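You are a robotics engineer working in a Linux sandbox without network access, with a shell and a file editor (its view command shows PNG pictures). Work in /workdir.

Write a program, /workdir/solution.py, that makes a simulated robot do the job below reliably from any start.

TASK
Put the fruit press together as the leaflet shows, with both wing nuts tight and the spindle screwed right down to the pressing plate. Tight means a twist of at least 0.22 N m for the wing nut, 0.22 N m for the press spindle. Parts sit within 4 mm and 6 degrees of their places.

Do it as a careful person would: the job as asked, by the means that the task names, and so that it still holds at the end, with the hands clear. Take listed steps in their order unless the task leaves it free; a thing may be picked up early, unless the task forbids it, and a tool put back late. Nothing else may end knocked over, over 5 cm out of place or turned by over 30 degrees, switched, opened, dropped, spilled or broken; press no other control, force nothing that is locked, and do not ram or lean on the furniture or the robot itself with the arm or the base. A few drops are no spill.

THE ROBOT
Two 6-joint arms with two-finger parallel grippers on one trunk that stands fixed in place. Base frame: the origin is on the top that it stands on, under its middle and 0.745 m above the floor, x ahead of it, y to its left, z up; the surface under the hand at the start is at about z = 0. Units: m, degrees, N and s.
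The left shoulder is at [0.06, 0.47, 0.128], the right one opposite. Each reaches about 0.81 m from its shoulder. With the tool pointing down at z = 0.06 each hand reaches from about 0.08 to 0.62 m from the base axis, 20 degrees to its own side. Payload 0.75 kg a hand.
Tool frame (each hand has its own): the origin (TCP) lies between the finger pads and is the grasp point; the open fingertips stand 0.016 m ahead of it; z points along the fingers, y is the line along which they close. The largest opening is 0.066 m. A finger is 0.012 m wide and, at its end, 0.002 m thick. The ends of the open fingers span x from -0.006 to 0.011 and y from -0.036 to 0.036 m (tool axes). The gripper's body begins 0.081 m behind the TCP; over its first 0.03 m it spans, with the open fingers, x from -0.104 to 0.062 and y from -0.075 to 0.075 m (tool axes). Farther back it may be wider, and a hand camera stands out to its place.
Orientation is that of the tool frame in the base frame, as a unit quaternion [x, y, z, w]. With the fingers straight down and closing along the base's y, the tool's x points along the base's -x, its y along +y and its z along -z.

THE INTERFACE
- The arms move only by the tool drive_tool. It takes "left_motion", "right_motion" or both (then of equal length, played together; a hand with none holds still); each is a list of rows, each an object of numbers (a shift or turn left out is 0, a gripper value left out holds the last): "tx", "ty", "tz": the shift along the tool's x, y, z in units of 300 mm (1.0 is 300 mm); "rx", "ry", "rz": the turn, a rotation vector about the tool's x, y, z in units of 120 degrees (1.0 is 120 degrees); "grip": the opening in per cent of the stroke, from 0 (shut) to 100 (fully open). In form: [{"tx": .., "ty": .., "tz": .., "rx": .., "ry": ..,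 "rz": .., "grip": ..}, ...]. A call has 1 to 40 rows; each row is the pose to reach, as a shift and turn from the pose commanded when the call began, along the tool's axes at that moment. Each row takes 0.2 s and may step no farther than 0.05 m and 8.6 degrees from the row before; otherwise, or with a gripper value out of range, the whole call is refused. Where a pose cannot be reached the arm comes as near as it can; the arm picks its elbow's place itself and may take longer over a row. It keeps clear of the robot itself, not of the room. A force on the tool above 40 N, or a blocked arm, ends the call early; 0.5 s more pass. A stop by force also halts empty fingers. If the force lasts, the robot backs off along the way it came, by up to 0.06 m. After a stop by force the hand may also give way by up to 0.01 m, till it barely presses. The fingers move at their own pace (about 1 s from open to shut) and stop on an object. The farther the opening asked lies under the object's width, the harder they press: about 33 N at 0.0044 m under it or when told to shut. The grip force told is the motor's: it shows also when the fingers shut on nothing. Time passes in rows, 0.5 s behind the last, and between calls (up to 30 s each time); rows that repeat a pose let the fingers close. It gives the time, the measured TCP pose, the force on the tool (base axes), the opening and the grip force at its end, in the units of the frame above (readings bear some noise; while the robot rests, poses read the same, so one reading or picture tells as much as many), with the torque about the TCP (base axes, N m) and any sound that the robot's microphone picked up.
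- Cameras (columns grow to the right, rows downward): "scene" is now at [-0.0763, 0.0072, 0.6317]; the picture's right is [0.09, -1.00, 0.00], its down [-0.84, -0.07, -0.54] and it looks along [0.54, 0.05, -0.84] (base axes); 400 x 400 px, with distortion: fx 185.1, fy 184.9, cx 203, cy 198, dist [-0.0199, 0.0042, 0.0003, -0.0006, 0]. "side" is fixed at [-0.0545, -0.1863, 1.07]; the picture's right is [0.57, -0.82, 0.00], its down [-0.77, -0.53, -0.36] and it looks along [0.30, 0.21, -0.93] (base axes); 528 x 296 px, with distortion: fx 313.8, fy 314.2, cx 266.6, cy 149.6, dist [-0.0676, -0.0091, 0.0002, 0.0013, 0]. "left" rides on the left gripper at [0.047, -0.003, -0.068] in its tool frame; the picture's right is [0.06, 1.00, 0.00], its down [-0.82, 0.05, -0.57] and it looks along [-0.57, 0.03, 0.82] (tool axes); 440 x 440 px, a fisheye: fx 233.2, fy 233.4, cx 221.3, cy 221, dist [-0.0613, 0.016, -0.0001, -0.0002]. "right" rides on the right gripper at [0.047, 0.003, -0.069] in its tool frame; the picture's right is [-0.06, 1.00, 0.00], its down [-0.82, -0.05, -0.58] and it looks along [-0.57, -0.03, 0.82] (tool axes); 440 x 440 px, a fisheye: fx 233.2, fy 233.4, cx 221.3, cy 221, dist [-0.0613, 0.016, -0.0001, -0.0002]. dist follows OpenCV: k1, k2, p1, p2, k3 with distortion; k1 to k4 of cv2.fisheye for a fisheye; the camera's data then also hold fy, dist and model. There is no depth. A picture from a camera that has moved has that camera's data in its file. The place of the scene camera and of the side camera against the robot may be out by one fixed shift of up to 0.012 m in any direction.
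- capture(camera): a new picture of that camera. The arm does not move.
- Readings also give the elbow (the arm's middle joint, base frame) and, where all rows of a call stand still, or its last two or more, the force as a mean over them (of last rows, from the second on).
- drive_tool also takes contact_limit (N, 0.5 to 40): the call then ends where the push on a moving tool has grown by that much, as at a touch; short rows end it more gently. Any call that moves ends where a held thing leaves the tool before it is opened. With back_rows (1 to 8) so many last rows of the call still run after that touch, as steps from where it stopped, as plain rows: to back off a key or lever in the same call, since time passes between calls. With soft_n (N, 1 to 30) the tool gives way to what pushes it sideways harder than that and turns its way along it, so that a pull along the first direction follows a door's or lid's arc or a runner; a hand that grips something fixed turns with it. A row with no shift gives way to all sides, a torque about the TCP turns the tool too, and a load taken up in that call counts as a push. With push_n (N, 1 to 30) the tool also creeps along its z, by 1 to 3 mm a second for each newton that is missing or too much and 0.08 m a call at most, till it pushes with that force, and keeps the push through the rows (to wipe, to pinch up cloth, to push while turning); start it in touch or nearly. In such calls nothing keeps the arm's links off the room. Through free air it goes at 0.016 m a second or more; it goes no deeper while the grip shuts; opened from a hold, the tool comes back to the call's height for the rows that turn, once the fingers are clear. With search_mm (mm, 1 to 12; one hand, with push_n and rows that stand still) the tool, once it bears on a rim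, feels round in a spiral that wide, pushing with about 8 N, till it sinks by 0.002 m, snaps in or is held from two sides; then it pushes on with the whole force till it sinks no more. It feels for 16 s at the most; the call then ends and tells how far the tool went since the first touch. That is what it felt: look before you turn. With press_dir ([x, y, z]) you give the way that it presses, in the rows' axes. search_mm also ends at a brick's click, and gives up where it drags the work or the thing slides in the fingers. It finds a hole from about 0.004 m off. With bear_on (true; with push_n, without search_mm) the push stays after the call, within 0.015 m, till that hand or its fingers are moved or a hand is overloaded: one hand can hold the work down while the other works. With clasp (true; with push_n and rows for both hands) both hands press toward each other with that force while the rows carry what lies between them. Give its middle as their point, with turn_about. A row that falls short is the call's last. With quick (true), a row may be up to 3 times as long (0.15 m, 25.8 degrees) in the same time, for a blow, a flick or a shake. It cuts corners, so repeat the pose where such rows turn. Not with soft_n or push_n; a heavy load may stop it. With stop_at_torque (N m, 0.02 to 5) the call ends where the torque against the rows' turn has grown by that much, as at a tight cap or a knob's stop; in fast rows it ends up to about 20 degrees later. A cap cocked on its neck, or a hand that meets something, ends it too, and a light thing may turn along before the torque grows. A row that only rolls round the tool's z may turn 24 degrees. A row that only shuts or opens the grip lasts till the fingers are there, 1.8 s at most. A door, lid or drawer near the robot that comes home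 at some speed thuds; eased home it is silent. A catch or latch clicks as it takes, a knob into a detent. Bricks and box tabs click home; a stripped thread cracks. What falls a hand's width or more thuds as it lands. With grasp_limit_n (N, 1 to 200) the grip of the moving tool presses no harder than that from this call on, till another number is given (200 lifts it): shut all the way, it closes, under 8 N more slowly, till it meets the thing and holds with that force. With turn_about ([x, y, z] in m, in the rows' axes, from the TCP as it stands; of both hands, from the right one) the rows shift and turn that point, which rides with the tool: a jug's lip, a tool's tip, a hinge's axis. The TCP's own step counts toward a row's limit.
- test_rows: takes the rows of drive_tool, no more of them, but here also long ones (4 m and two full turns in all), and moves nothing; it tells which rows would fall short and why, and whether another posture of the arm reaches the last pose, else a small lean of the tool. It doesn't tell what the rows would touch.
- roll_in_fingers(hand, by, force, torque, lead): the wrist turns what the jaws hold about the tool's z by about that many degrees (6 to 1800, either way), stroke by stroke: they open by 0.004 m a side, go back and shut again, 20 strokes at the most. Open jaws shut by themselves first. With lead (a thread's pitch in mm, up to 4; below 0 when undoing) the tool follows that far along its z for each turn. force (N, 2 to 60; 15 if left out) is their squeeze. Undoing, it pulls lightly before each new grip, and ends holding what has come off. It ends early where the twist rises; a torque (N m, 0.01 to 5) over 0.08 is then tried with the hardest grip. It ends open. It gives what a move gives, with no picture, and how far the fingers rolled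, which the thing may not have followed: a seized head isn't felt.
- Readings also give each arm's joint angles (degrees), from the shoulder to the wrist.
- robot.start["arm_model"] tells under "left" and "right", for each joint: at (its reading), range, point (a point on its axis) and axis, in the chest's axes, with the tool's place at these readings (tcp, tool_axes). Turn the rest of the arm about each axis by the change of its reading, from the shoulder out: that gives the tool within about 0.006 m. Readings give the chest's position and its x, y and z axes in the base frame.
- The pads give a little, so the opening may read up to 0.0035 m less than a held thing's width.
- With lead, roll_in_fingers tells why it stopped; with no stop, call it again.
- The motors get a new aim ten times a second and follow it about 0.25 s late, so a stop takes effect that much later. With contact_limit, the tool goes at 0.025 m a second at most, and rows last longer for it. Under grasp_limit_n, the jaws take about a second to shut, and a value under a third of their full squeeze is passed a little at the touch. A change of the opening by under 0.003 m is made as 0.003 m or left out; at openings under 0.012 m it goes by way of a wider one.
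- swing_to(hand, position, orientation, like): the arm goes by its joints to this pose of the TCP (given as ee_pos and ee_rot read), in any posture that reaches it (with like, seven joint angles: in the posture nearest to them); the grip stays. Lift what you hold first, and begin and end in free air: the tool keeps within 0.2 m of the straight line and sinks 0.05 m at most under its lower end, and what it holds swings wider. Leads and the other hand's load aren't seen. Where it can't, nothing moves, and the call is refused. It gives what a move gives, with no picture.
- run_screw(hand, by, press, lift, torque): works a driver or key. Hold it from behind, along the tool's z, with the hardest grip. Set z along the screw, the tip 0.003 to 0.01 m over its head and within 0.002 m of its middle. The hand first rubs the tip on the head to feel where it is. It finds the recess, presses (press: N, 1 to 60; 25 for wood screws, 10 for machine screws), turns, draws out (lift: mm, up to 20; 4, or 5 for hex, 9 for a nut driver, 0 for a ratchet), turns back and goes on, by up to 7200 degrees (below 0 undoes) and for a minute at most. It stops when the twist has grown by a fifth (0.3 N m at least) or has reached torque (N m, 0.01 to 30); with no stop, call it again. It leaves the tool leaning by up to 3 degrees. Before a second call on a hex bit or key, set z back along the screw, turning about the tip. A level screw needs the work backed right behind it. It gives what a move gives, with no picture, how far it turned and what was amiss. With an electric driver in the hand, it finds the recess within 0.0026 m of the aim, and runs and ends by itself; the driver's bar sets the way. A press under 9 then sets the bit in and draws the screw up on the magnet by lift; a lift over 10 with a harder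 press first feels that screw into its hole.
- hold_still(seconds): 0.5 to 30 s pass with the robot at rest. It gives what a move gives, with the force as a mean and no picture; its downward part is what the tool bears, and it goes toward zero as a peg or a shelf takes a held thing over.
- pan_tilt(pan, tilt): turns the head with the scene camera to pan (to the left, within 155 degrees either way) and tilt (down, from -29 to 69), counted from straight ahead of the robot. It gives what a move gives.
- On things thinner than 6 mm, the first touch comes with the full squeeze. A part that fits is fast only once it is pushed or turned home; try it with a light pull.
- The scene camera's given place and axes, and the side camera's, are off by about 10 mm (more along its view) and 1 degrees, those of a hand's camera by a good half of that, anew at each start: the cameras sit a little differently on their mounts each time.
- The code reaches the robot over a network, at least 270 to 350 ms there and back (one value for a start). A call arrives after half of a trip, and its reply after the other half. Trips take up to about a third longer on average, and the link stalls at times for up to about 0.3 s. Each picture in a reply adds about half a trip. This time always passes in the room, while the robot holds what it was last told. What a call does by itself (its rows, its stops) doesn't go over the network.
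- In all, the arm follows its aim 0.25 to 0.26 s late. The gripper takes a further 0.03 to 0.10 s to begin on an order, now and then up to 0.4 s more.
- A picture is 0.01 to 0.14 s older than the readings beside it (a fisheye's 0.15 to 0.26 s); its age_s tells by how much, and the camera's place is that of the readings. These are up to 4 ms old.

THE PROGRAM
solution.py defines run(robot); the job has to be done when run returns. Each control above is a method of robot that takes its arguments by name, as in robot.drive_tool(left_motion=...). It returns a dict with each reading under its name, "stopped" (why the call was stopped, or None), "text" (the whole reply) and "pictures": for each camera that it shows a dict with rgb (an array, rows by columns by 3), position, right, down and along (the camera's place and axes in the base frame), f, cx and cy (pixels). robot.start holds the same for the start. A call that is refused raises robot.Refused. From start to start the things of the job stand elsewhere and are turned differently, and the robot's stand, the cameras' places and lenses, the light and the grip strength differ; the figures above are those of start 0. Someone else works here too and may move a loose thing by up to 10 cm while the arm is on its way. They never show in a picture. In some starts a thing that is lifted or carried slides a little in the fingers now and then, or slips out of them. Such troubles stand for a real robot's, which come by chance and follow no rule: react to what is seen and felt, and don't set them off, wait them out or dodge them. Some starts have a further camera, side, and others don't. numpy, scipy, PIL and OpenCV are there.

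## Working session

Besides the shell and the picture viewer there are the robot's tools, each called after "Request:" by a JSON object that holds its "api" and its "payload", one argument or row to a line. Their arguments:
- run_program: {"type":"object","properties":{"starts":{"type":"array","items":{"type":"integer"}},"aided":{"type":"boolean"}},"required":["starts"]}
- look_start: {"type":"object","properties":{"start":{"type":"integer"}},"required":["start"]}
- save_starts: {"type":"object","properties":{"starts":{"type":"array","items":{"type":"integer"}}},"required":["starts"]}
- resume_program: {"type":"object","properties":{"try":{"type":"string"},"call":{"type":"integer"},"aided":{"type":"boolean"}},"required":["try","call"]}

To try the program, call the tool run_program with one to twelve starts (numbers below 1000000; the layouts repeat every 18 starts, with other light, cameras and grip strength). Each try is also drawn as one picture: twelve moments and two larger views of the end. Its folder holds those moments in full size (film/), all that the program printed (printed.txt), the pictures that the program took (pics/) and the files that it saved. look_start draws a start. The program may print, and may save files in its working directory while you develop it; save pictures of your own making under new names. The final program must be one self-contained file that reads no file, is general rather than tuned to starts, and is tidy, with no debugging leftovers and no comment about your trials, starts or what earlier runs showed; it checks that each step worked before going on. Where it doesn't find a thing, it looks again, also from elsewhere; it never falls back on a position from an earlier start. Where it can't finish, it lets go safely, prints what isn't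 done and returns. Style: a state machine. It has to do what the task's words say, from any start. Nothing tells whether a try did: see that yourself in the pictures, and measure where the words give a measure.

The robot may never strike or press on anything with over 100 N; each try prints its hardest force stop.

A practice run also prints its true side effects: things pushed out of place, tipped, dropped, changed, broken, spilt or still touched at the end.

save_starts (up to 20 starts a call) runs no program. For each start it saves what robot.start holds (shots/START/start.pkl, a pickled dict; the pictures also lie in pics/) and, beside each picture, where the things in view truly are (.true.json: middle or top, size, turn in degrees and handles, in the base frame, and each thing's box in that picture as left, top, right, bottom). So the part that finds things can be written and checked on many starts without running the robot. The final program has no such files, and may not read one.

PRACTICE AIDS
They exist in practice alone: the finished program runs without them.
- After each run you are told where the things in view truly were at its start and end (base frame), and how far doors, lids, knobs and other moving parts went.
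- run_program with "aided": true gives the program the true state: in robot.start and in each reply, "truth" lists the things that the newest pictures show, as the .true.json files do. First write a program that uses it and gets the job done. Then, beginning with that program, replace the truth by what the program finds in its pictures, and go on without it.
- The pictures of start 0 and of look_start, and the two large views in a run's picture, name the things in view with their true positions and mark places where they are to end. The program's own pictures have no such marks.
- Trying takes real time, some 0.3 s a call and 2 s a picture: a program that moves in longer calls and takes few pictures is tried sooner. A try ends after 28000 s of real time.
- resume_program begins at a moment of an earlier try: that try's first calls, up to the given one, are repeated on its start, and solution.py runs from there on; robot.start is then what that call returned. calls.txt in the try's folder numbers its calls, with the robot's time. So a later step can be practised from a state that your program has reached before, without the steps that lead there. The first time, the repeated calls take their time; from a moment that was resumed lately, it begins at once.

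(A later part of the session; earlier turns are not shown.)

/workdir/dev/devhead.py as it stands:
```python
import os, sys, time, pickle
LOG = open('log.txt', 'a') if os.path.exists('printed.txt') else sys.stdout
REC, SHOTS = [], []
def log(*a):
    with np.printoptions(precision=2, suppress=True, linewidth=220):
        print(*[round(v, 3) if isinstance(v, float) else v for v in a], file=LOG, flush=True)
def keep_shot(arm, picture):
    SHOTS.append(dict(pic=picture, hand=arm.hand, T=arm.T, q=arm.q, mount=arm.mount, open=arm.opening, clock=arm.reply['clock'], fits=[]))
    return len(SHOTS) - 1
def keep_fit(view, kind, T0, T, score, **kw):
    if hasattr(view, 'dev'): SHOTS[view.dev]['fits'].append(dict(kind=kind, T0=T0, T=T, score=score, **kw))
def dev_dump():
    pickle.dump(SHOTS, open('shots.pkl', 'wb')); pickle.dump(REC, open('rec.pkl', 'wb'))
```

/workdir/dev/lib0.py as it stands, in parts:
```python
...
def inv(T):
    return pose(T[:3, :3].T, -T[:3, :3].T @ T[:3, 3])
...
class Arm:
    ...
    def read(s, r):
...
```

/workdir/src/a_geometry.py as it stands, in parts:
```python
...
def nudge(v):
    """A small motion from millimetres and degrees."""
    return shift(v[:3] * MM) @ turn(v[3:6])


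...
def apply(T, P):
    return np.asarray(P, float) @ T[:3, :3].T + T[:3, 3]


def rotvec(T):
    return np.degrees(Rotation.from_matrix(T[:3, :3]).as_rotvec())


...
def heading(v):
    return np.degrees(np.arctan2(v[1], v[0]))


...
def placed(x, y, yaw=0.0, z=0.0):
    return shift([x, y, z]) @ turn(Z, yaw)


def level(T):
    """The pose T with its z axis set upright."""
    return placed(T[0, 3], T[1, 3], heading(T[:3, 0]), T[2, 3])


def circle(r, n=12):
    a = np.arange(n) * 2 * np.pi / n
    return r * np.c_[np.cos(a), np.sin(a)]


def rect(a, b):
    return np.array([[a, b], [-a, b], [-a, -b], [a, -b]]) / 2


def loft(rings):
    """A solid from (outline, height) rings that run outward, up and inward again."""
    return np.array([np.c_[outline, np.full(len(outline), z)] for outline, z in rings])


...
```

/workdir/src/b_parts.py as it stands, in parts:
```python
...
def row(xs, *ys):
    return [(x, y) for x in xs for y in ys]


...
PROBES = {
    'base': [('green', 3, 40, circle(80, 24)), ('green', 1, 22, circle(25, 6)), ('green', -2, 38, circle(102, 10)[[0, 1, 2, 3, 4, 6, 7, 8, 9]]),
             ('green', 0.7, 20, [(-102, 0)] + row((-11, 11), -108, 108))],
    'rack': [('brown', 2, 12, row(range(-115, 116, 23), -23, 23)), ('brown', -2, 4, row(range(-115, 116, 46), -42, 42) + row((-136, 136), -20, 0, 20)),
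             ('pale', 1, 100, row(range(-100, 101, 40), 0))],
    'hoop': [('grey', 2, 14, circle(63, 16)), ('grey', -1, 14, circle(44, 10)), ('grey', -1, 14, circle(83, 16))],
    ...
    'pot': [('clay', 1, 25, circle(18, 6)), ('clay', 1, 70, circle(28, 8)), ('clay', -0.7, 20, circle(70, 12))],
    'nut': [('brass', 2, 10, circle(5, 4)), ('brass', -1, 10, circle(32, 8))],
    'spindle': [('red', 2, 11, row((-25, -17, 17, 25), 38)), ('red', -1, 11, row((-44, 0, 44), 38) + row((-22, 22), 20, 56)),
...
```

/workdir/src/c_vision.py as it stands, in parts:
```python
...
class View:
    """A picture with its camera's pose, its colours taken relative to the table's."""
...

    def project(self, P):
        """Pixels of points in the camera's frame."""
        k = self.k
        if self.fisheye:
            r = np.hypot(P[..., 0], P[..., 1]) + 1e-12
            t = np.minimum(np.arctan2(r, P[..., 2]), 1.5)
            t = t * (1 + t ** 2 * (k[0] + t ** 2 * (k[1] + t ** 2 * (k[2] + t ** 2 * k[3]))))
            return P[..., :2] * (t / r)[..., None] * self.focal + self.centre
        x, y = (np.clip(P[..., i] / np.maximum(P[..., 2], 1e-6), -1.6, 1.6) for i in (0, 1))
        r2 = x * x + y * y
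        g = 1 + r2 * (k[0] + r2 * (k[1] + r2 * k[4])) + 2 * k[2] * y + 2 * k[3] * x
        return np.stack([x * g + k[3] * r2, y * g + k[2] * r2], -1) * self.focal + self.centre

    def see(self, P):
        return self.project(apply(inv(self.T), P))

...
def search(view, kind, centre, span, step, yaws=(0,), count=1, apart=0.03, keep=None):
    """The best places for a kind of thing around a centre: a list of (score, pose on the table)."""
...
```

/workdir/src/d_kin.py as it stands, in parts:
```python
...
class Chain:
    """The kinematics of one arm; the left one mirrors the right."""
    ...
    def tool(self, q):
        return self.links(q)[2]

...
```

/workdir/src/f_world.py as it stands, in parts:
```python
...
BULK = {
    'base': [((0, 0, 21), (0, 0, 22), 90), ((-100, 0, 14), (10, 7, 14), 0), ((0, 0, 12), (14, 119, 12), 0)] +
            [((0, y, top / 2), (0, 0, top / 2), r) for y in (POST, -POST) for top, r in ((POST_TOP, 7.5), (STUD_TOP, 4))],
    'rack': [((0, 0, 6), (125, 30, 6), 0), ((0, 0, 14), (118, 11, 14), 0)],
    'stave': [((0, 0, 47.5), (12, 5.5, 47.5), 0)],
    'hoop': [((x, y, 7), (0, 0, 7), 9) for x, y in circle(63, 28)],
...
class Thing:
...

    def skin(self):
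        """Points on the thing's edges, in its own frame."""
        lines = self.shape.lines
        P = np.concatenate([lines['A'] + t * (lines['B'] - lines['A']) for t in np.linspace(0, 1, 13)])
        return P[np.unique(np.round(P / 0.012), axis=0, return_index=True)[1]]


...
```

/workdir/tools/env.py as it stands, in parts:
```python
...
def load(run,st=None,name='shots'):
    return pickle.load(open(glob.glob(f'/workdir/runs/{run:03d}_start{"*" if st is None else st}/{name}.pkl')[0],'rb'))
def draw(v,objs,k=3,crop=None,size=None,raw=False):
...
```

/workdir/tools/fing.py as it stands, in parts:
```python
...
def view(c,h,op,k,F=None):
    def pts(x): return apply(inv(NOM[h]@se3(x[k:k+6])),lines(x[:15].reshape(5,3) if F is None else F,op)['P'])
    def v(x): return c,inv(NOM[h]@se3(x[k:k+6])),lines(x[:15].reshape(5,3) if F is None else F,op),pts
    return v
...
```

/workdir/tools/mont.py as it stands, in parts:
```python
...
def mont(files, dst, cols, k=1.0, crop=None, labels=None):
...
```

```bash
cd /workdir; cat tools/det1.py tools/cal5.py tools/cal4.py tools/shp.py tools/mont.py; cat dev/e3.py; ls shots/0 shots/0/pics; cat shots/0/pics/000_scene.true.json | head -c 1500
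```

```text
from env import *
import json
im=[]
for i in range(18):
    d=pickle.load(open(f'/workdir/shots/{i}/start.pkl','rb')); v=View(d['pictures']['scene']); t=time.time()
    I=draw(v,[],1.6); line=''
    for kind,yaws,n in(('base',range(-30,31,5),2),('rack',range(0,180,4),3),('hoop',[0],2),('plate',[0],2),('beam',range(0,180,4),2),('block',range(0,90,15),2),('pot',[0],4),('nut',[0],3),('spindle',range(0,360,12),2)):
        f=search(v,kind,(.3,0),(.3,.62) if kind!='pot' else (.45,.7),.004,list(yaws),n,.1 if kind not in('nut',) else .03)
        line+=kind+' '+' '.join('%.2f'%s for s,T in f)+' | '
        for k,(s,T) in enumerate(f[:n-1] if kind!='pot' else f):
            if kind=='pot' and s<.5: continue
            for c,w,z,P in PROBES[kind]:
                if w>0:
                    for p in v.see(apply(T,np.c_[np.array(P),np.full(len(P),z)]*MM)): cv2.circle(I,tuple(np.int32((p+.5)*1.6)),1,dict(base=(0,255,255),rack=(255,0,0),hoop=(0,0,255),plate=(255,0,255),beam=(255,255,255),block=(0,255,0),pot=(255,255,0),nut=(0,0,0),spindle=(255,0,0))[kind],-1)
    print(i,line,'%.1fs'%(time.time()-t)); im.append(I[112:448,48:592])
mont(im,'/workdir/v/a.png',3,1)
from shp import *
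mb=SHAPES['base']; rng=np.random.default_rng(0)
for st in range(4):
    S=load(6,st); M={s['hand']:fit_mount(s['pic'],MOUNTS[s['hand']],s['open'])[0] for s in S if s['tag']=='finger'}
    B=search(View(load(6,st,'scene')[0]),'base',(.3,0),(.3,.3),.004,list(range(-30,31,5)))[0][1]; out=[]; t=time.time()
    for s in S:
        if s['tag']=='finger': continue
        v=hview(s,M[s['hand']]); sc0,T0=search(v,'base',B[:2,3],(.04,.04),.002,list(range(-30,31,3)))[0]
        T,sc=fit(v,mb,T0,[10,10,10,2.5,2.5,4],(8,5,3,2,2),pivot=T0@up(.04)); out.append((s['hand'],v.q,M[s['hand']],inv(v.T)@T,sc))
    print(st,np.sort([o[-1] for o in out])[:8],time.time()-t); pickle.dump(out,open(f'cal5_{st}.pkl','wb'))
from shp import *
def setup(st):
    S=load(6,st); O=pickle.load(open(f'/workdir/tools/cal{st}.pkl','rb')); M={s['hand']:fit_mount(s['pic'],MOUNTS[s['hand']],s['open'])[0] for s in S if s['tag']=='finger'}
    V=[hview(S[o['i']],M[o['hand']]) for o in O]; B=level(O[1]['T']@O[1]['M']@O[1]['cb']); B[2,3]=0
    # x: base(3), per arm: offsets 6, mount 6, sag 2, arm base shift 3
    def where(v):
        j=3+(v.hand=='right')*14
        def f(x):
            q=v.q+x[j:j+6]; r=np.hypot(*(v.chain.links(v.q)[1]-v.chain.shoulder)[:2]); q[1:3]+=x[j+12:j+14]*[(r-.35)/.2,np.cos(np.radians(v.q[1]+v.q[2]-90))-.9]
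            return inv(v.chain.tool(q)@M[v.hand]@nudge(x[j+6:j+12]))@B@placed(x[0]*MM,x[1]*MM,x[2])
        return f
    sig=np.r_[20,20,10,np.tile([1,1,1,2,2,2,.7,.7,.7,.2,.2,.2,.3,.3],2)]; x=np.zeros(31); Wf=[where(v) for v in V]
    def res(x): return np.r_[np.concatenate([np.r_[(E:=inv(f(x))@o['cb'])[:3,3]*1e3,rotvec(E)*2] for f,o in zip(Wf,O) if o['sc']>.48]),x/sig]
    for _ in range(3):
        r=res(x); J=np.stack([(res(x+1e-3*e)-r)/1e-3 for e in np.eye(len(x))],1); x=x-np.linalg.lstsq(J,r,rcond=None)[0]
    return V,Wf,x,sig,B,M
if __name__=='__main__':
  for st in map(int,sys.argv[1:]):
    V,Wf,x,sig,B,M=setup(st)
    x,g,sc=bundle(base,GB,[k for k in GB if k not in('floor',)],[(v,f,()) for v,f in zip(V,Wf)],x,sig,(4,3,2,2,2))
    show(g); print(st,apply(B,[x[0]*MM,x[1]*MM,0])*1e3,'\n',x[3:17],'\n',x[17:],'\nscore',sc.mean(),sc.min())
    m=Shape(base(g)); D=[]
    for v,f in zip(V,Wf):
        T=v.T@f(x); U,s=fit(v,m,T,[5,5,5,2,2,2],(3,2,2),pivot=T@up(.04)); E=inv(T@up(.04))@U@up(.04); D.append(np.r_[E[:3,3]*1e3,rotvec(E),s])
    print('free fit sd',np.std(D,0),np.mean(D,0)); pickle.dump((g,x,B,M),open(f'cal4_{st}.pkl','wb'))
from env import *
def base(g):
    S=[('dish',lathe([(0,g['H0']),(g['R'],g['H0']),(g['R'],g['H']),(g['Ri'],g['H']),(g['Ri'],g['floor']),(0,g['floor'])],60))]
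    o,i=rect(g['sa'],g['sb']),rect(g['sai'],g['sbi'])
    so=loft([(o,g['floor']-1),(o,g['Hs']),(i,g['Hs']),(i,g['floor']-1)])
    S+=[('dish',apply(turn(Z,30*k),so+[0,g['Rs'],0])) for k in range(12)]
    for sg in(1,-1):
        S+=[('steel',rod(g['pr'],g['lz']-1,g['ph'],16)+[0,sg*g['post'],0]),('steel',rod(g['sr'],g['ph']-1,g['sh'],16)+[0,sg*g['post'],0]),
            ('dish',prism(rect(g['lw'],g['lug']-88),g['H0'],g['lz'])+[0,sg*(g['lug']+88)/2,0])]
    return S+[('dish',apply(turn(Y,-90),rod(g['spr'],88,g['sp'],12))+[0,0,g['spz']])]
GB=dict(R=90,Ri=86,H=40,H0=12,Rs=60.7,sa=30.5,sb=17.4,sai=25,sbi=12,Hs=43.2,floor=22,post=104,pr=7.3,ph=153,sr=4,sh=174,lug=118,lw=26.6,lz=23,sp=110,spr=7,spz=26)
def bundle(make,g,free,obs,x,sigma,reaches,gs=2.):
    """obs: list of (view, where(x)->T cam, others). Fits x and the shape parameters."""
    for reach in reaches:
        m=Shape(make(g)); d=[]
        for k in free:
            m1=Shape(make({**g,k:g[k]+1e-3})); d.append([(m1.all[n]-m.all[n])/1e-3 for n in'AB'])
        d=np.array(d).reshape(len(free),2,len(m.all['A']),3); rows=[]
        for k,(v,where,others) in enumerate(obs):
            T=where(x); E=outline(m,v,T,others); uv,n=v.across(T,E); f=lambda U,P:np.sum((v.project(apply(U,P))-uv)*n,1)/1e-3
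            dP=d[:,0][:,E['index']]*(1-E['t'])+d[:,1][:,E['index']]*E['t']; cols=[]
            for e in np.eye(len(x)):
                U=where(x+1e-3*e); cols.append(f(U,E['P']) if abs(U-T).max()>0 else np.zeros(len(uv)))
            J=np.stack(cols+[f(T,E['P']+1e-3*a) for a in dP],1); rows.append((J,*v.steps(uv,n,E['cue'],reach),E['w'],np.full(len(uv),k)))
        J,off,q,seen,W,term=map(np.concatenate,zip(*rows)); y0=np.r_[x,np.zeros(len(free))]; y=y0; pr=np.diag(np.r_[sigma,[gs]*len(free)]**-2.)
        for width in(.4*reach,)*4+(.28*reach,)*4:
            ex=J@(y-y0); fo,tr=nearest_step(off,q,ex,width,.08); Jw=J.T*tr*W/(1+.4*reach)**2; y=y+np.linalg.solve(Jw@J+pr,Jw@(fo-ex)-pr@y)
        x=y[:len(x)]; g={**g,**{k:g[k]+a for k,a in zip(free,y[len(x):])}}
    met=nearest_step(off,q,J@(y-y0),.8,.3)[1]
    return x,g,np.bincount(term,W*met*seen)/np.maximum(np.bincount(term,W*seen),1)
def show(g): print('dict('+', '.join('%s=%.1f'%kv for kv in g.items())+')')
def hview(s,M,off=np.zeros(6)):
    k=Chain(s['hand']); q=k.joints(s['T']); v=View(s['pic'],k.tool(q+off)@M); v.hide_fingers(M,s['open']); v.q=q; v.chain=k; v.hand=s['hand']; return v
import sys, cv2, numpy as np
def mont(files, dst, cols, k=1.0, crop=None, labels=None):
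    ims=[]
    for i,f in enumerate(files):
        im = cv2.imread(f) if isinstance(f,str) else f
        if im is None: continue
        if crop: l,t,r,b=crop; im=im[t:b,l:r]
        im=cv2.resize(im,None,fx=k,fy=k,interpolation=cv2.INTER_CUBIC)
        lab = labels[i] if labels else (f[-28:] if isinstance(f,str) else str(i))
        cv2.putText(im,lab,(3,14),cv2.FONT_HERSHEY_SIMPLEX,0.45,(0,255,255),1)
        ims.append(im)
    h=max(i.shape[0] for i in ims); w=max(i.shape[1] for i in ims)
    rows=(len(ims)+cols-1)//cols
    out=np.zeros((rows*h,cols*w,3),np.uint8)
    for i,im in enumerate(ims):
        out[(i//cols)*h:(i//cols)*h+im.shape[0],(i%cols)*w:(i%cols)*w+im.shape[1]]=im
    cv2.imwrite(dst,out)
if __name__=='__main__':
    a=sys.argv
    crop=None if a[4]=='-' else tuple(map(int,a[4].split(',')))
    mont(a[5:],a[1],int(a[2]),float(a[3]),crop)
def find_base(c):
    g = np.arange(0, 0.6, 0.004); h = np.arange(-0.3, 0.3, 0.004)
    P = np.stack(np.meshgrid(g, h, [0.03], indexing='ij'), -1)[:, :, 0]
    I = sample(c.rgb.astype(np.float32), c.proj(P))
    m = ((I[..., 1] > 0.98 * I[..., 0]) & (I.sum(-1) < 0.9 * np.median(I.sum(-1)))).astype(np.float32)
    k = (np.hypot(*np.mgrid[-22:23, -22:23]) < 22).astype(np.float32)
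    sc = cv2.filter2D(m, -1, k); i = np.unravel_index(sc.argmax(), sc.shape)
    return P[i] * [1, 1, 0]
def run(robot):
    L, R = Arm(robot, 'left'), Arm(robot, 'right')
    rng = np.random.default_rng(int(abs(robot.start['left_ee_pos'][0]) * 1e4))
    park = lambda a: a.joints(aim(a, (0.27, -0.5 * a.kin.sg, 0.27), 0))
    for a in (L, R):
        a.joints(aim(a, (0.35, -0.33 * a.kin.sg, 0.28), 20), hold=2); a.shot('finger'); park(a)
    robot.pan_tilt(pan=0, tilt=62)
    sc = robot.capture(camera='scene')['pictures']['scene']; B = find_base(Cam(sc)); log(B)
    for a in (L, R):
        M = inv(pose(Rot.from_quat(robot.start[a.hand + '_ee_rot']).as_matrix(), robot.start[a.hand + '_ee_pos'])) @ Cam(robot.start['pictures'][a.hand]).T
        n = 0
        while n < 27:
            T = aim(a, B + [rng.uniform(-.2, .15), rng.uniform(-.25, .25), rng.uniform(.225, .28)], rng.uniform(-15, 45), rng.uniform(-150, 150), rng.uniform(-20, 20))
            q = a.kin.ik(T)
            if not a.kin.ok(q, 8) or q[2] < 25 or abs(q[4]) < 20 or T[0, 3] > 0.46 or T[0, 3] < 0.17: continue
            if apply(T, [[-.104, 0, -.081], [.062, 0, -.06], [0, .075, -.081], [0, -.075, -.081]])[:, 2].min() < 0.22: continue
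            u, v = Cam(robot.start['pictures'][a.hand], T @ M).proj(B + [0, 0, .04])
            if not (120 < u < 320 and 70 < v < 150): continue
            q0 = a.kin.ik(a.cmd)
            if min(a.kin.fk(q0 + s * (q - q0))[2, 3] for s in np.linspace(0, 1, 20)) < 0.215: continue
            a.joints(T, hold=2); a.shot('base'); n += 1
            if n % 9 == 0:
                for k in range(1):
                    sg = np.sign(q - q0)
                    a.joints(a.kin.fk(q - 2.5 * sg), hold=2); a.shot('back')
        a.joints(aim(a, (0.33, -0.3 * a.kin.sg, 0.3), 20)); park(a)
    pickle.dump(L.shots + R.shots, open('shots.pkl', 'wb')); pickle.dump((sc, B), open('scene.pkl', 'wb'))
shots/0:
pics
start.pkl

shots/0/pics:
000_left.json
000_left.png
000_left.true.json
000_right.json
000_right.png
000_right.true.json
000_scene.json
000_scene.png
000_scene.true.json
000_side.json
000_side.png
000_side.true.json
{"time_s": 0.0, "things": [{"name": "press stave", "centre": [0.261, 0.44, 0.06], "size": [0.024, 0.011, 0.095], "yaw": -116.0, "tilt": 0, "foot_top_z": [0.012, 0.107], "box": [84, 185, 99, 203]}, {"name": "press stave", "centre": [0.244, 0.404, 0.06], "size": [0.024, 0.011, 0.095], "yaw": -116.0, "tilt": 0, "foot_top_z": [0.012, 0.107], "box": [91, 190, 106, 207]}, {"name": "press stave", "centre": [0.226, 0.368, 0.06], "size": [0.024, 0.011, 0.095], "yaw": -116.0, "tilt": 0, "foot_top_z": [0.012, 0.107], "box": [99, 196, 114, 212]}, {"name": "press stave", "centre": [0.208, 0.332, 0.06], "size": [0.024, 0.011, 0.095], "yaw": -116.0, "tilt": 0, "foot_top_z": [0.012, 0.107], "box": [108, 201, 122, 216]}, {"name": "press stave", "centre": [0.191, 0.296, 0.06], "size": [0.024, 0.011, 0.095], "yaw": -116.0, "tilt": 0, "foot_top_z": [0.012, 0.107], "box": [117, 206, 130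, 221]}, {"name": "press stave", "centre": [0.173, 0.26, 0.06], "size": [0.024, 0.011, 0.095], "yaw": -116.0, "tilt": 0, "foot_top_z": [0.012, 0.107], "box": [125, 211, 139, 227]}, {"name": "press stave", "centre": [0.23, -0.162, 0.06], "size": [0.024, 0.011, 0.095], "yaw": -90.0, "tilt": 0, "foot_top_z": [0.012, 0.107], "box": [250, 206, 263, 221]}, {"name": "press stave", "centre": [0.23, -0.202, 0.06], "size": [0.024, 0.011, 0.095], "yaw": -90.0, "tilt": 0, "foot_top_z": [0.012, 0.107], "box": [261, 207, 276, 221]}, {"name": "press stave", "centre": [0.23, -0.242, 0.06], "size": [0.024, 0.011, 0.095], "yaw": -90
```

View /workdir/start0/pics/000_scene.png

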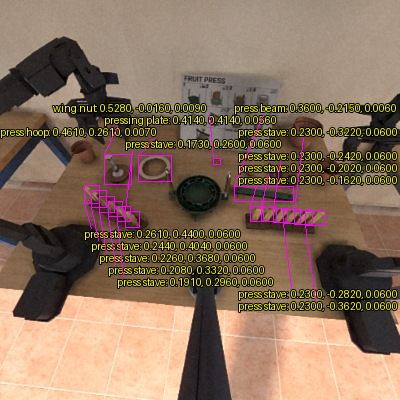

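```bash
cd /workdir/tools; python det1.py; ls ../runs/004_start0 ../runs/006_start0; cat ../runs/006_start0/printed.txt | head -30
```

```text
0 base 0.86 0.15 | rack 0.76 0.58 0.35 | hoop 0.99 0.31 | plate 0.78 0.26 | beam 0.93 0.49 | block 0.91 0.82 | pot 0.84 0.78 0.68 0.46 | nut 1.00 0.79 0.70 | spindle 0.54 0.30 |  0.3s
1 base 0.86 0.08 | rack 0.68 0.67 0.34 | hoop 0.98 0.39 | plate 0.83 0.30 | beam 1.00 0.51 | block 0.86 0.79 | pot 0.79 0.71 0.64 0.11 | nut 0.99 0.97 0.53 | spindle 0.77 0.19 |  0.2s
2 base 0.89 0.14 | rack 0.71 0.64 0.35 | hoop 1.00 0.27 | plate 0.86 0.18 | beam 0.92 0.51 | block 0.79 0.76 | pot 0.80 0.77 0.76 0.70 | nut 1.00 1.00 0.66 | spindle 0.93 0.42 |  0.2s
3 base 0.79 0.02 | rack 0.70 0.53 0.27 | hoop 0.99 0.34 | plate 0.62 0.28 | beam 0.97 0.49 | block 0.92 0.79 | pot 0.55 0.50 0.11 0.11 | nut 0.80 0.71 0.39 | spindle 0.53 0.31 |  0.2s
4 base 0.84 0.05 | rack 0.73 0.49 0.34 | hoop 0.99 0.26 | plate 0.58 0.26 | beam 0.99 0.48 | block 0.80 0.74 | pot 0.79 0.69 0.26 0.11 | nut 0.98 0.91 0.65 | spindle 0.30 0.29 |  0.2s
5 base 0.78 0.06 | rack 0.69 0.69 0.43 | hoop 0.96 0.36 | plate 0.86 0.24 | beam 0.97 0.45 | block 0.78 0.72 | pot 0.90 0.69 0.21 0.12 | nut 0.97 0.95 0.68 | spindle 0.33 0.29 |  0.2s
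6 base 0.89 0.16 | rack 0.71 0.58 0.33 | hoop 0.97 0.25 | plate 0.84 0.29 | beam 1.00 0.49 | block 0.78 0.74 | pot 0.78 0.59 0.42 0.11 | nut 0.95 0.41 0.39 | spindle 0.16 0.06 |  0.2s
7 base 0.82 0.10 | rack 0.73 0.68 0.32 | hoop 0.98 0.29 | plate 0.77 0.23 | beam 0.98 0.51 | block 0.95 0.76 | pot 0.60 0.44 0.19 0.13 | nut 1.00 0.94 0.63 | spindle 0.52 0.26 |  0.2s
8 base 0.86 0.07 | rack 0.76 0.68 0.29 | hoop 1.00 0.29 | plate 0.28 0.28 | beam 1.00 0.48 | block 0.84 0.74 | pot 0.88 0.75 0.72 0.15 | nut 1.00 0.96 0.54 | spindle 0.33 0.26 |  0.2s
9 base 0.82 0.05 | rack 0.72 0.70 0.30 | hoop 1.00 0.26 | plate 0.82 0.25 | beam 0.97 0.53 | block 0.94 0.77 | pot 0.88 0.80 0.68 0.29 | nut 1.00 0.68 0.65 | spindle 0.54 0.24 |  0.2s
10 base 0.82 0.09 | rack 0.68 0.66 0.33 | hoop 0.99 0.24 | plate 0.86 0.32 | beam 0.85 0.52 | block 0.91 0.75 | pot 0.90 0.83 0.79 0.71 | nut 0.83 0.78 0.32 | spindle 0.14 0.01 |  0.2s
11 base 0.83 0.11 | rack 0.61 0.56 0.31 | hoop 1.00 0.30 | plate 0.88 0.31 | beam 1.00 0.53 | block 0.88 0.83 | pot 0.88 0.75 0.54 0.15 | nut 0.96 0.93 0.43 | spindle 0.40 0.28 |  0.2s
12 base 0.77 0.01 | rack 0.62 0.59 0.32 | hoop 0.96 0.29 | plate 0.57 0.38 | beam 0.98 0.48 | block 0.79 0.71 | pot 0.65 0.32 0.13 0.12 | nut 0.99 0.92 0.59 | spindle 0.27 0.18 |  0.2s
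13 base 0.72 0.22 | rack 0.69 0.55 0.29 | hoop 0.98 0.24 | plate 0.87 0.29 | beam 0.94 0.47 | block 0.91 0.80 | pot 0.88 0.86 0.68 0.33 | nut 1.00 1.00 0.18 | spindle 0.74 0.31 |  0.2s
14 base 0.85 0.08 | rack 0.75 0.61 0.31 | hoop 0.97 0.37 | plate 0.89 0.24 | beam 0.99 0.49 | block 0.95 0.79 | pot 0.82 0.56 0.55 0.23 | nut 1.00 0.32 0.28 | spindle 0.69 0.20 |  0.2s
15 base 0.81 0.04 | rack 0.69 0.69 0.31 | hoop 0.92 0.34 | plate 0.91 0.34 | beam 0.99 0.50 | block 0.95 0.76 | pot 0.82 0.65 0.29 0.11 | nut 0.99 0.88 0.50 | spindle 0.46 0.24 |  0.2s
16 base 0.81 0.23 | rack 0.72 0.71 0.39 | hoop 0.97 0.35 | plate 0.58 0.27 | beam 1.00 0.48 | block 0.87 0.77 | pot 0.80 0.73 0.70 0.65 | nut 1.00 0.99 0.72 | spindle 0.73 0.55 |  0.2s
17 base 0.86 0.06 | rack 0.70 0.68 0.36 | hoop 0.99 0.25 | plate 0.77 0.23 | beam 1.00 0.48 | block 0.87 0.74 | pot 0.85 0.66 0.62 0.26 | nut 1.00 0.91 0.86 | spindle 0.56 0.29 |  0.2s
../runs/004_start0:
calls.txt
film
film.png
log.txt
pics
printed.txt
shots.pkl
solution.py

../runs/006_start0:
calls.txt
film
film.png
log.txt
pics
printed.txt
scene.pkl
shots.pkl
solution.py
```

View /workdir/v/a.png

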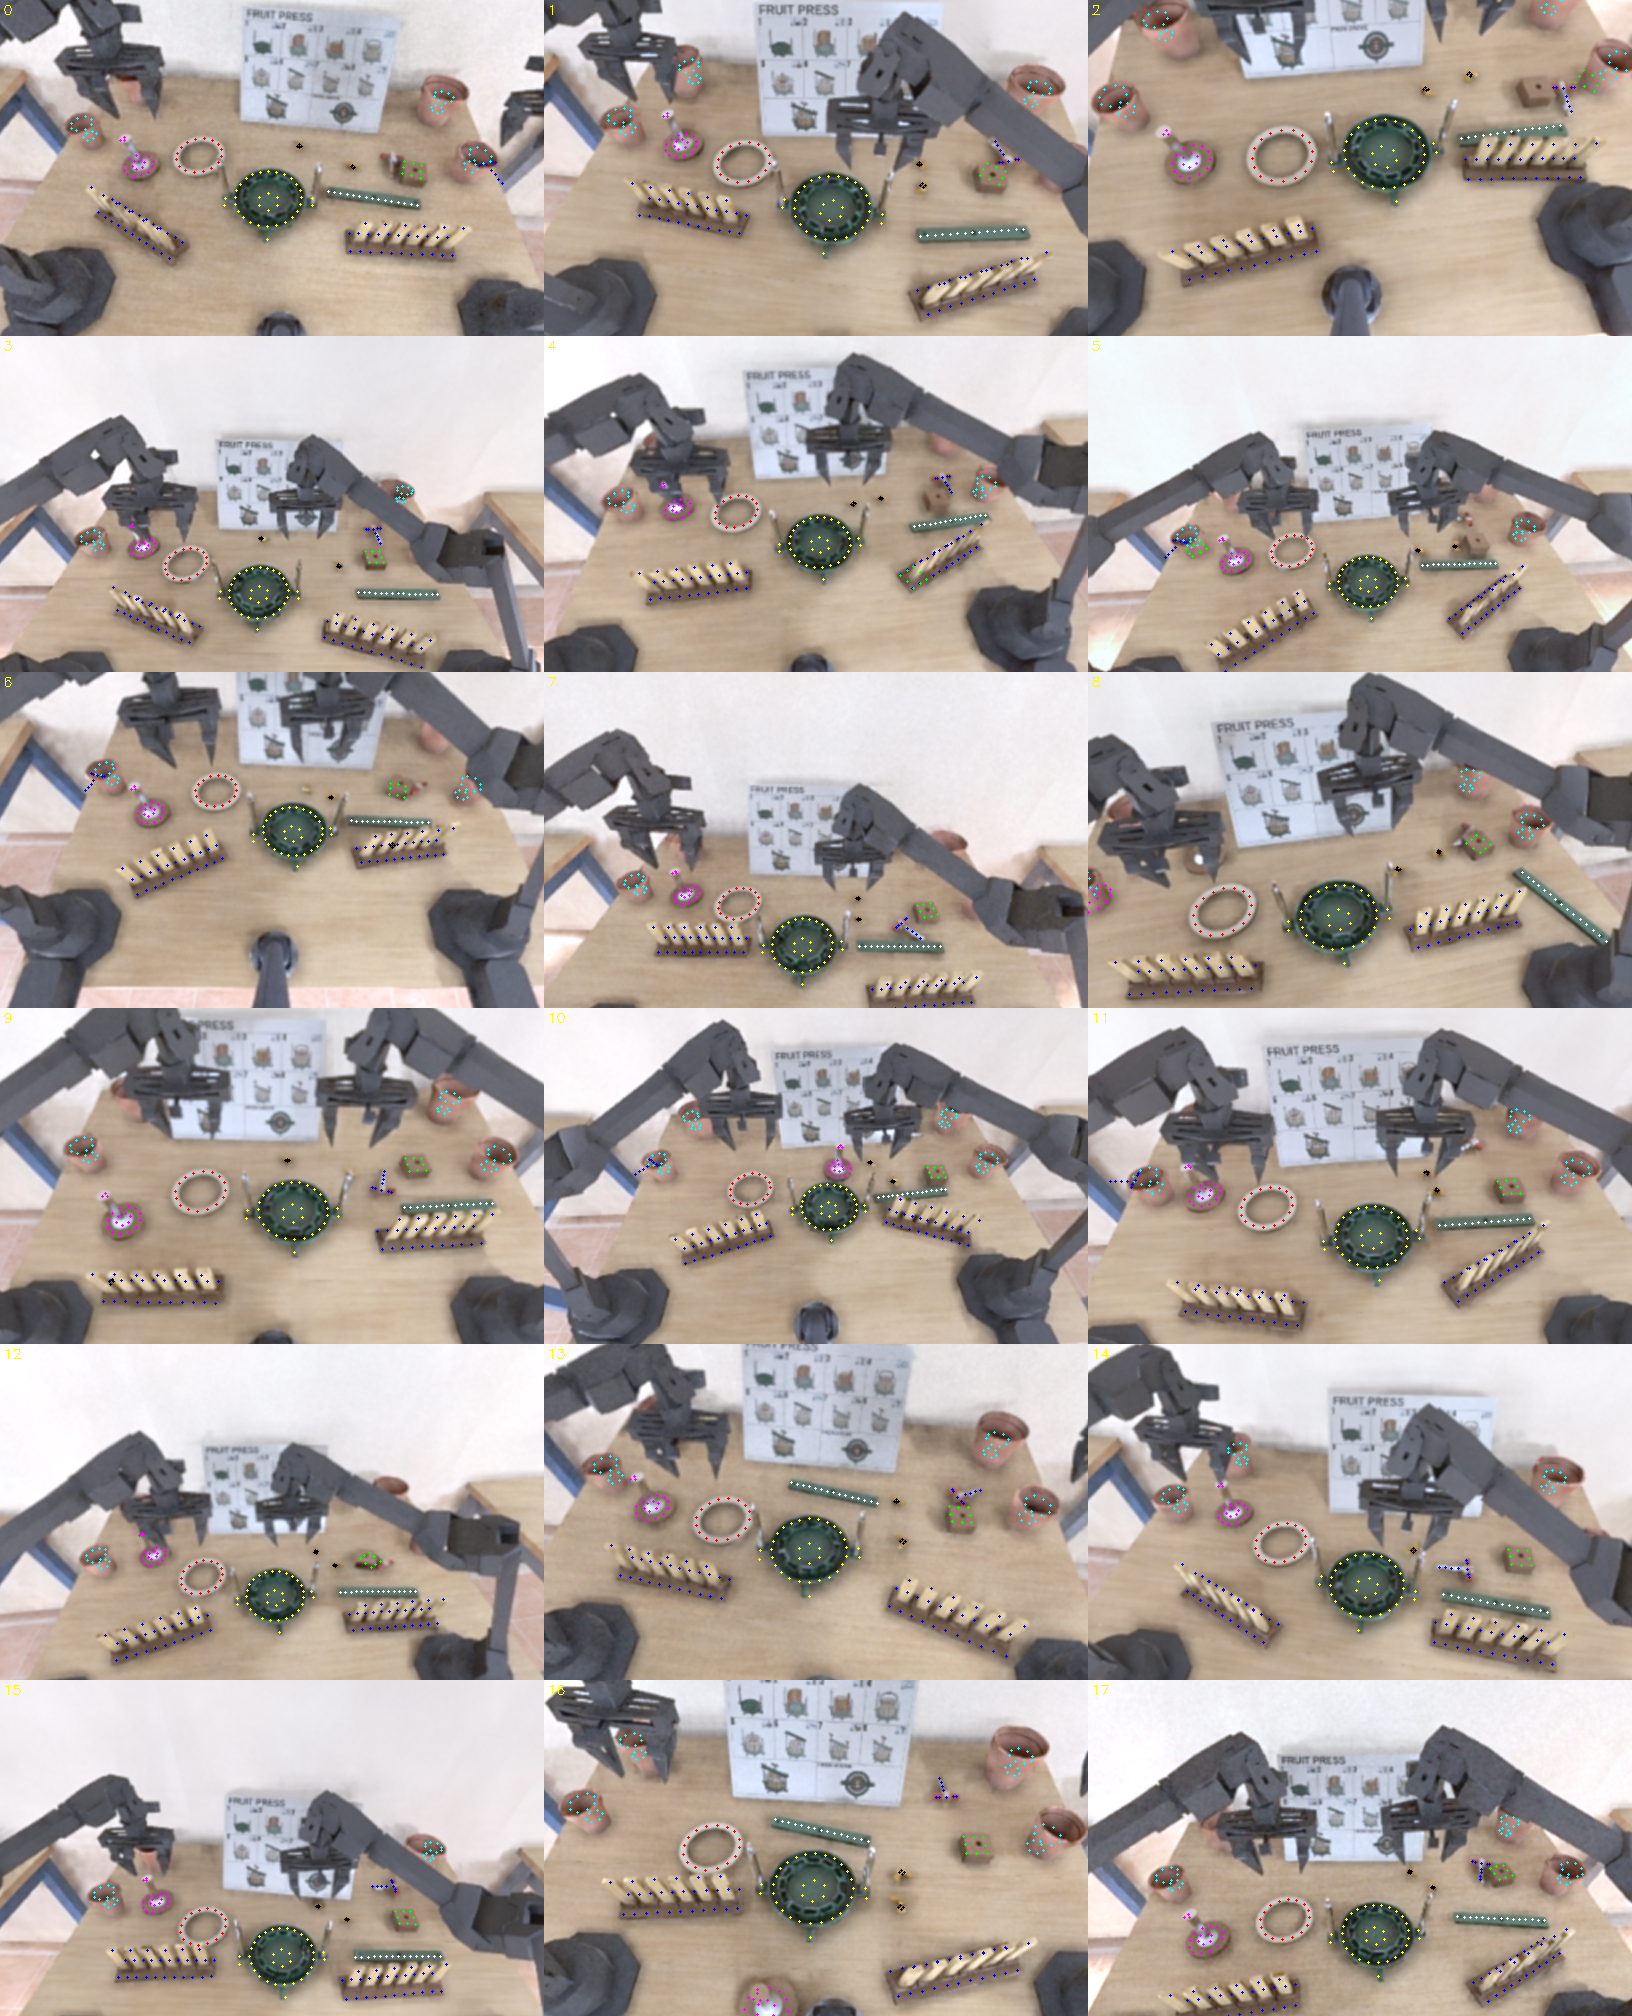

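```bash
cd /workdir/tools; cat > t1.py <<'E'
from env import *
import json
for i in range(18):
    d=pickle.load(open(f'/workdir/shots/{i}/start.pkl','rb')); v=View(d['pictures']['scene'])
    s,B=search(v,'base',(.3,0),(.3,.3),.002,list(range(-30,31,3)))[0]
    th=json.load(open(f'/workdir/shots/{i}/pics/000_scene.true.json'))['things']
    print(i,B[:2,3],'yaw %d'%heading(B[:3,0]),'L %.3f R %.3f'%tuple(norm(B[:2,3]-[.06,y]) for y in(.47,-.47)),[(t['centre'],t['size'],t['yaw'],t['tilt'],t['foot_top_z']) for t in th if 'nut' in t['name']], d['left_ee_pos'],d['right_ee_pos'])
E
python t1.py
cat > cal6.py <<'E'
from env import *
def solve(obs,B,C,M,sm=(.7,.2)):
    def res(x,obs):
        out=[]
        for h,q,_,cb,sc in obs:
            j=3+12*(h=='right'); E=inv(B@placed(x[0]*MM,x[1]*MM,x[2])@up(.04))@C[h].tool(q+x[j:j+6])@M[h]@nudge(x[j+6:j+12])@cb@up(.04)
            out.append(np.r_[E[:3,3]*1e3/[.35,.35,.6],rotvec(E)/.17])
        return np.array(out)
    sig=np.r_[30,30,10,np.tile([1,1,1,2,2,2]+[sm[0]]*3+[sm[1]]*3,2)]; x=np.zeros(27); f=lambda x:np.r_[res(x,obs).ravel(),x/sig]
    for _ in range(3):
        r=f(x); J=np.stack([(f(x+1e-3*e)-r)/1e-3 for e in np.eye(27)],1); x=x-np.linalg.lstsq(J,r,rcond=None)[0]
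    return x,res
C={h:Chain(h) for h in('left','right')}
for st in range(4):
    O=[o for o in pickle.load(open(f'cal5_{st}.pkl','rb')) if o[-1]>.5]; M={o[0]:o[2] for o in O}
    B=level(C['left'].tool(O[0][1])@O[0][2]@O[0][3]); B[2,3]=0
    xa,res=solve(O,B,C,M); print(st,'all',len(O),np.sqrt((res(xa,O)**2).mean(0))*[.35,.35,.6,.17,.17,.17],xa[3:15],xa[15:])
    for n in(3,4,5,6,8):
        S=[]
        for h in C:
            c=[o for o in O if o[0]==h]; Q=np.array([o[1] for o in c])*[2,2,2,1,1,.5]; k=[0]
            while len(k)<n: k.append(np.argmax(norm(Q[:,None]-Q[k],axis=2).min(1)))
            S+=[c[i] for i in k]
        x,res=solve(S,B,C,M); print('  ',n,np.sqrt((res(x,O)**2).mean(0))*[.35,.35,.6,.17,.17,.17],(x-xa)[:9])
E
python cal6.py
```

```text
0 [0.32 0.06] yaw 6 L 0.482 R 0.594 [([0.528, -0.016, 0.009], [0.042, 0.018, 0.023], -164.0, 90, [0.0, 0.018])] [0.3095, 0.2829, 0.2941] [0.3945, -0.4701, 0.2018]
1 [0.31 0.02] yaw -6 L 0.512 R 0.551 [([0.411, -0.155, 0.009], [0.042, 0.018, 0.023], 154.0, 90, [0.0, 0.018])] [0.4014, 0.3923, 0.2381] [0.2866, -0.0212, 0.2352]
2 [ 0.27 -0.09] yaw 6 L 0.600 R 0.432 [([0.437, -0.222, 0.009], [0.042, 0.018, 0.023], 27.0, 90, [0.0, 0.018])] [0.3442, 0.0763, 0.2353] [0.3541, -0.2206, 0.2375]
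3 [0.33 0.05] yaw 0 L 0.497 R 0.587 [([0.547, 0.045, 0.009], [0.042, 0.018, 0.023], 54.0, 90, [0.0, 0.018])] [0.2799, 0.2177, 0.298] [0.3473, -0.0558, 0.2352]
4 [ 0.33 -0.04] yaw 0 L 0.580 R 0.507 [([0.466, -0.161, 0.009], [0.042, 0.018, 0.023], 107.0, 90, [0.0, 0.018])] [0.3038, 0.1808, 0.2377] [0.3353, -0.1053, 0.2362]
5 [ 0.33 -0.04] yaw -3 L 0.575 R 0.506 [([0.441, -0.228, 0.009], [0.042, 0.018, 0.023], 47.0, 90, [0.0, 0.018])] [0.329, 0.1277, 0.2365] [0.3103, -0.1679, 0.2373]
6 [ 0.34 -0.05] yaw 0 L 0.590 R 0.508 [([0.487, -0.096, 0.009], [0.042, 0.018, 0.023], 6.0, 90, [0.0, 0.018])] [0.3177, 0.1562, 0.2714] [0.3398, -0.0912, 0.2574]
7 [0.3  0.07] yaw 3 L 0.469 R 0.586 [([0.427, -0.107, 0.009], [0.042, 0.018, 0.023], 32.0, 90, [0.0, 0.018])] [0.3104, 0.2811, 0.3145] [0.346, -0.0595, 0.2354]
8 [ 0.33 -0.05] yaw 0 L 0.588 R 0.494 [([0.428, -0.215, 0.009], [0.042, 0.018, 0.023], -56.0, 90, [0.0, 0.018])] [0.3071, 0.1756, 0.2371] [0.3306, -0.1205, 0.2636]
9 [ 0.32 -0.05] yaw 0 L 0.579 R 0.498 [([0.507, -0.041, 0.009], [0.042, 0.018, 0.023], 82.0, 90, [0.0, 0.018])] [0.3244, 0.1409, 0.2763] [0.3228, -0.1408, 0.259]
10 [ 0.34 -0.05] yaw 0 L 0.587 R 0.508 [([0.52, -0.208, 0.009], [0.042, 0.018, 0.023], 3.0, 90, [0.0, 0.018])] [0.3308, 0.1247, 0.2672] [0.3208, -0.1453, 0.2366]
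11 [ 0.32 -0.04] yaw 3 L 0.574 R 0.501 [([0.458, -0.225, 0.009], [0.042, 0.018, 0.023], -105.0, 90, [0.0, 0.018])] [0.3074, 0.1746, 0.2607] [0.3297, -0.1236, 0.2361]
12 [ 0.31 -0.04] yaw 9 L 0.572 R 0.494 [([0.49, -0.21, 0.009], [0.042, 0.018, 0.023], 15.0, 90, [0.0, 0.018])] [0.3207, 0.1495, 0.2815] [0.3397, -0.091, 0.236]
13 [0.3  0.06] yaw 3 L 0.481 R 0.580 [([0.375, -0.163, 0.009], [0.042, 0.018, 0.023], -161.0, 90, [0.0, 0.018])] [0.3347, 0.2506, 0.2375] [0.3949, -0.4714, 0.2303]
14 [0.3  0.04] yaw 3 L 0.491 R 0.565 [([0.45, -0.05, 0.009], [0.042, 0.018, 0.023], 138.0, 90, [0.0, 0.018])] [0.3671, 0.3638, 0.2609] [0.287, -0.0146, 0.2353]
15 [ 0.3 -0. ] yaw -6 L 0.530 R 0.527 [([0.506, -0.113, 0.012], [0.042, 0.018, 0.023], -99.0, 0, [0.0, 0.023])] [0.4148, 0.3131, 0.2371] [0.345, -0.0657, 0.2351]
16 [0.26 0.04] yaw -3 L 0.478 R 0.544 [([0.321, -0.141, 0.009], [0.042, 0.018, 0.023], -70.0, 90, [0.0, 0.018])] [0.3049, 0.2875, 0.296] [0.3947, -0.4698, 0.2019]
17 [ 0.31 -0.05] yaw -3 L 0.579 R 0.483 [([0.538, -0.172, 0.009], [0.042, 0.018, 0.023], 14.0, 90, [0.0, 0.018])] [0.3277, 0.1327, 0.2667] [0.3262, -0.1327, 0.2728]
0 all 54 [0.42 0.4  0.52 0.38 0.52 0.88] [-0.59 -0.09  0.12  2.1  -0.88  1.29 -0.19  1.4  -0.76 -0.21  0.07  0.05] [ 0.74  0.36 -0.25 -1.57 -0.94  1.08 -0.33  0.9  -0.96 -0.27  0.18  0.16]
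   3 [0.87 0.96 1.18 0.39 0.57 0.91] [ 0.63 -0.05  0.32  0.08  0.22 -0.59 -0.06  0.46  0.67]
   4 [0.71 0.68 1.01 0.41 0.55 0.91] [-0.18 -1.   -0.08  0.15  0.16 -0.38 -0.08  0.25  0.35]
   5 [0.7  0.66 0.82 0.41 0.54 0.91] [-0.3  -0.37  0.05  0.11  0.01 -0.18 -0.07  0.2   0.43]
   6 [0.57 0.6  0.74 0.42 0.54 0.91] [ 0.05 -0.8   0.02  0.08  0.1  -0.18 -0.01  0.08  0.37]
   8 [0.62 0.53 0.61 0.41 0.53 0.9 ] [-0.63 -0.25  0.12  0.14 -0.08  0.09 -0.04 -0.03  0.48]
1 all 58 [0.39 0.47 0.69 0.37 0.4  0.39] [-0.57  0.09  0.26  0.18  1.01 -0.   -0.1   0.52  0.15 -0.14 -0.02 -0.01] [ 0.7   0.03 -0.05 -0.13 -1.43 -1.29 -0.01  1.68 -0.74 -0.02  0.1   0.06]
   3 [1.42 1.15 1.22 0.44 0.49 0.71] [-0.91  0.98 -0.27  0.27 -0.66  0.68 -0.36 -0.28  1.  ]
   4 [0.85 0.97 0.88 0.43 0.45 0.53] [ 0.07 -0.08 -0.11  0.12 -0.43  0.4  -0.17 -0.24  0.64]
   5 [0.71 0.87 0.76 0.41 0.43 0.47] [-0.34 -0.23 -0.1   0.13 -0.36  0.38 -0.11 -0.23  0.52]
   6 [0.67 0.75 0.77 0.41 0.4  0.45] [-0.38 -0.58 -0.09  0.13 -0.26  0.21 -0.09 -0.16  0.48]
   8 [0.51 0.52 0.9  0.41 0.4  0.42] [ 0.22 -0.05 -0.1   0.   -0.25  0.14 -0.03 -0.07  0.21]
2 all 56 [0.45 0.53 0.81 0.32 0.59 3.92] [ 0.17  0.5  -0.42 -0.19  1.35 -1.18 -1.33  2.44  0.36  0.17  0.1   0.18] [ 1.19  0.2  -0.17 -1.52  0.53 -2.37 -0.62  0.53 -0.28 -0.04  0.13  0.11]
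   3 [1.04 1.3  1.19 0.35 0.65 4.03] [ 5.83 -1.59 -0.3  -0.18  0.13 -0.23 -0.43 -0.26  0.56]
   4 [0.72 0.81 0.97 0.33 0.64 4.03] [ 5.55 -1.48 -0.33 -0.23  0.09 -0.14 -0.31 -0.27  0.48]
   5 [0.47 0.49 0.6  0.29 0.61 4.03] [ 3.95 -0.61 -0.47 -0.21 -0.09  0.18 -0.19 -0.33  0.36]
   6 [0.56 0.51 0.59 0.29 0.56 4.02] [ 2.71 -0.34 -0.67 -0.15 -0.22  0.33 -0.15 -0.35  0.22]
   8 [0.49 0.51 0.63 0.27 0.57 4.03] [ 3.42 -0.53 -0.7  -0.21 -0.13  0.25 -0.14 -0.36  0.21]
3 all 56 [0.32 0.37 0.48 0.31 0.33 0.78] [ 0.76  0.17 -0.03 -1.27 -0.33 -0.58 -0.81  1.24 -0.59 -0.11  0.08  0.12] [-0.84  0.26 -0.34  1.64  1.51 -1.63  0.47  0.61 -0.27 -0.16  0.03 -0.04]
   3 [2.02 3.34 2.83 0.82 0.6  1.45] [-1.3  -0.25  0.67 -0.5   0.13 -0.84  0.94  0.43 -1.55]
   4 [0.95 0.66 0.8  0.37 0.36 1.1 ] [-3.64  0.39  0.6   0.01 -0.27  0.57  0.33 -0.28 -0.57]
   5 [0.7  0.58 0.72 0.37 0.35 0.98] [-3.03  0.1   0.44  0.04 -0.32  0.56  0.27 -0.31 -0.44]
   6 [0.66 0.52 0.68 0.36 0.37 0.93] [-1.94 -0.07  0.27  0.01 -0.26  0.55  0.2  -0.4  -0.53]
   8 [0.51 0.47 0.73 0.36 0.38 0.84] [-0.89 -0.2   0.2  -0.01 -0.35  0.61  0.14 -0.44 -0.38]
```

```bash
cd /workdir
python - <<'E'
import re
s=open('src/b_parts.py').read()
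s=s.replace("""    'nut': [('brass'""","""    'leaflet': [('grey', 2, 0, row((15, 40), *range(-160, 161, 40))), ('grey', -2, 0, row((-15,), *range(-200, 201, 40))),
                ('grey', -1, 0, row((15,), -260, 260))],
    'nut': [('brass'""")
open('src/b_parts.py','w').write(s)
s=open('src/c_vision.py').read()
s=s.replace('''    def project(self, P):''','''    def hide(self, P):
        """Leave out the part of the picture that these points span."""
        cv2.fillConvexPoly(self.valid, cv2.convexHull(np.int32(np.round(self.see(P)))), 0)

    def project(self, P):''')
open('src/c_vision.py','w').write(s)
s=open('src/f_world.py').read()
s=s.replace('''    def skin(self):''','''    def hulls(self):
        """The corners of each piece of the thing's bulk."""
        for middle, half, radius in BULK[self.kind]:
            around = (rect(2 * half[0], 2 * half[1])[:, None] + circle(radius)).reshape(-1, 2)
            yield apply(self.T, (loft([(around, -half[2]), (around, half[2])]).reshape(-1, 3) + middle) * MM)

    def skin(self):''')
open('src/f_world.py','w').write(s)
E
cat > src/g_survey.py <<'E'


# -------------------------------------------------------------------- survey

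# Kinds in the order in which they are sought: how many, the yaws to try, and the least score that counts.
SOUGHT = {'base': (1, range(-45, 46, 3), 0.55), 'rack': (2, range(0, 180, 3), 0.4), 'hoop': (1, [0], 0.6), 'beam': (1, range(0, 180, 3), 0.6),
          'plate': (1, [0], 0.45), 'pot': (6, [0], 0.45), 'leaflet': (1, range(-30, 31, 5), 0.5), 'block': (1, range(0, 90, 10), 0.6),
          'spindle': (1, range(0, 360, 10), 0.45), 'nut': (2, [0], 0.6)}


def survey(view):
    """Everything that one picture of the whole table shows: a list of (kind, pose on the table, score)."""
    found = []
    for kind, (count, yaws, least) in SOUGHT.items():
        span = (0.45, 0.7) if kind in ('pot', 'leaflet') else (0.27, 0.6)
        for _ in range(count):
            score, T = search(view, kind, (0.32, 0), span, 0.004, yaws)[0]
            if score < least:
                break
            found.append((kind, T, score))
            for corners in Thing(kind, T).hulls() if kind not in ('spindle', 'leaflet') else ():
                view.hide(corners)
            if kind == 'rack':
                view.hide(apply(T, loft([(rect(226, 12), 12), (rect(226, 12), 107)]).reshape(-1, 3) * MM))
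    return found
E
cat > tools/det2.py <<'E'
from env import *
im=[]
P=[load(6,st,'scene')[0] for st in range(4)]+[pickle.load(open(f'/workdir/shots/{i}/start.pkl','rb'))['pictures']['scene'] for i in range(4,18)]
for i,p in enumerate(P):
    v=View(p); t=time.time(); I=draw(v,[],1.6); F=survey(v)
    for kind,T,s in F:
        for c,w,z,P in PROBES[kind]:
            if w>0 or kind=='leaflet':
                for p in v.see(apply(T,np.c_[np.array(P),np.full(len(P),z)]*MM)): cv2.circle(I,tuple(np.int32((p+.5)*1.6)),1,dict(leaflet=(0,0,255),base=(0,255,255),rack=(255,0,0),hoop=(0,0,255),plate=(255,0,255),beam=(255,255,255),block=(0,255,0),pot=(255,255,0),nut=(0,0,0),spindle=(255,0,0))[kind],-1)
    print(i,' '.join('%s %.2f'%(k,s)+(str(T[:2,3]) if k=='leaflet' else '') for k,T,s in F),'%.1fs'%(time.time()-t)); im.append(I[112:448,48:592])
mont(im[:12],'/workdir/v/a.png',3,1)
E
cd tools; python det2.py
```

```text
Traceback (most recent call last):
  File "/workdir/tools/det2.py", line 5, in <module>
    v=View(p); t=time.time(); I=draw(v,[],1.6); F=survey(v)
                                                  ~~~~~~^^^
  File "/workdir/src/g_survey.py", line 17, in survey
    score, T = search(view, kind, (0.32, 0), span, 0.004, yaws)[0]
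               ~~~~~~^^^^^^^^^^^^^^^^^^^^^^^^^^^^^^^^^^^^^^^^^^
  File "/workdir/src/c_vision.py", line 217, in search
    score += weight * layer[i:i + grid.shape[0], j:j + grid.shape[1]]
ValueError: operands could not be broadcast together with shapes (225,349) (225,0) (225,349) 
```

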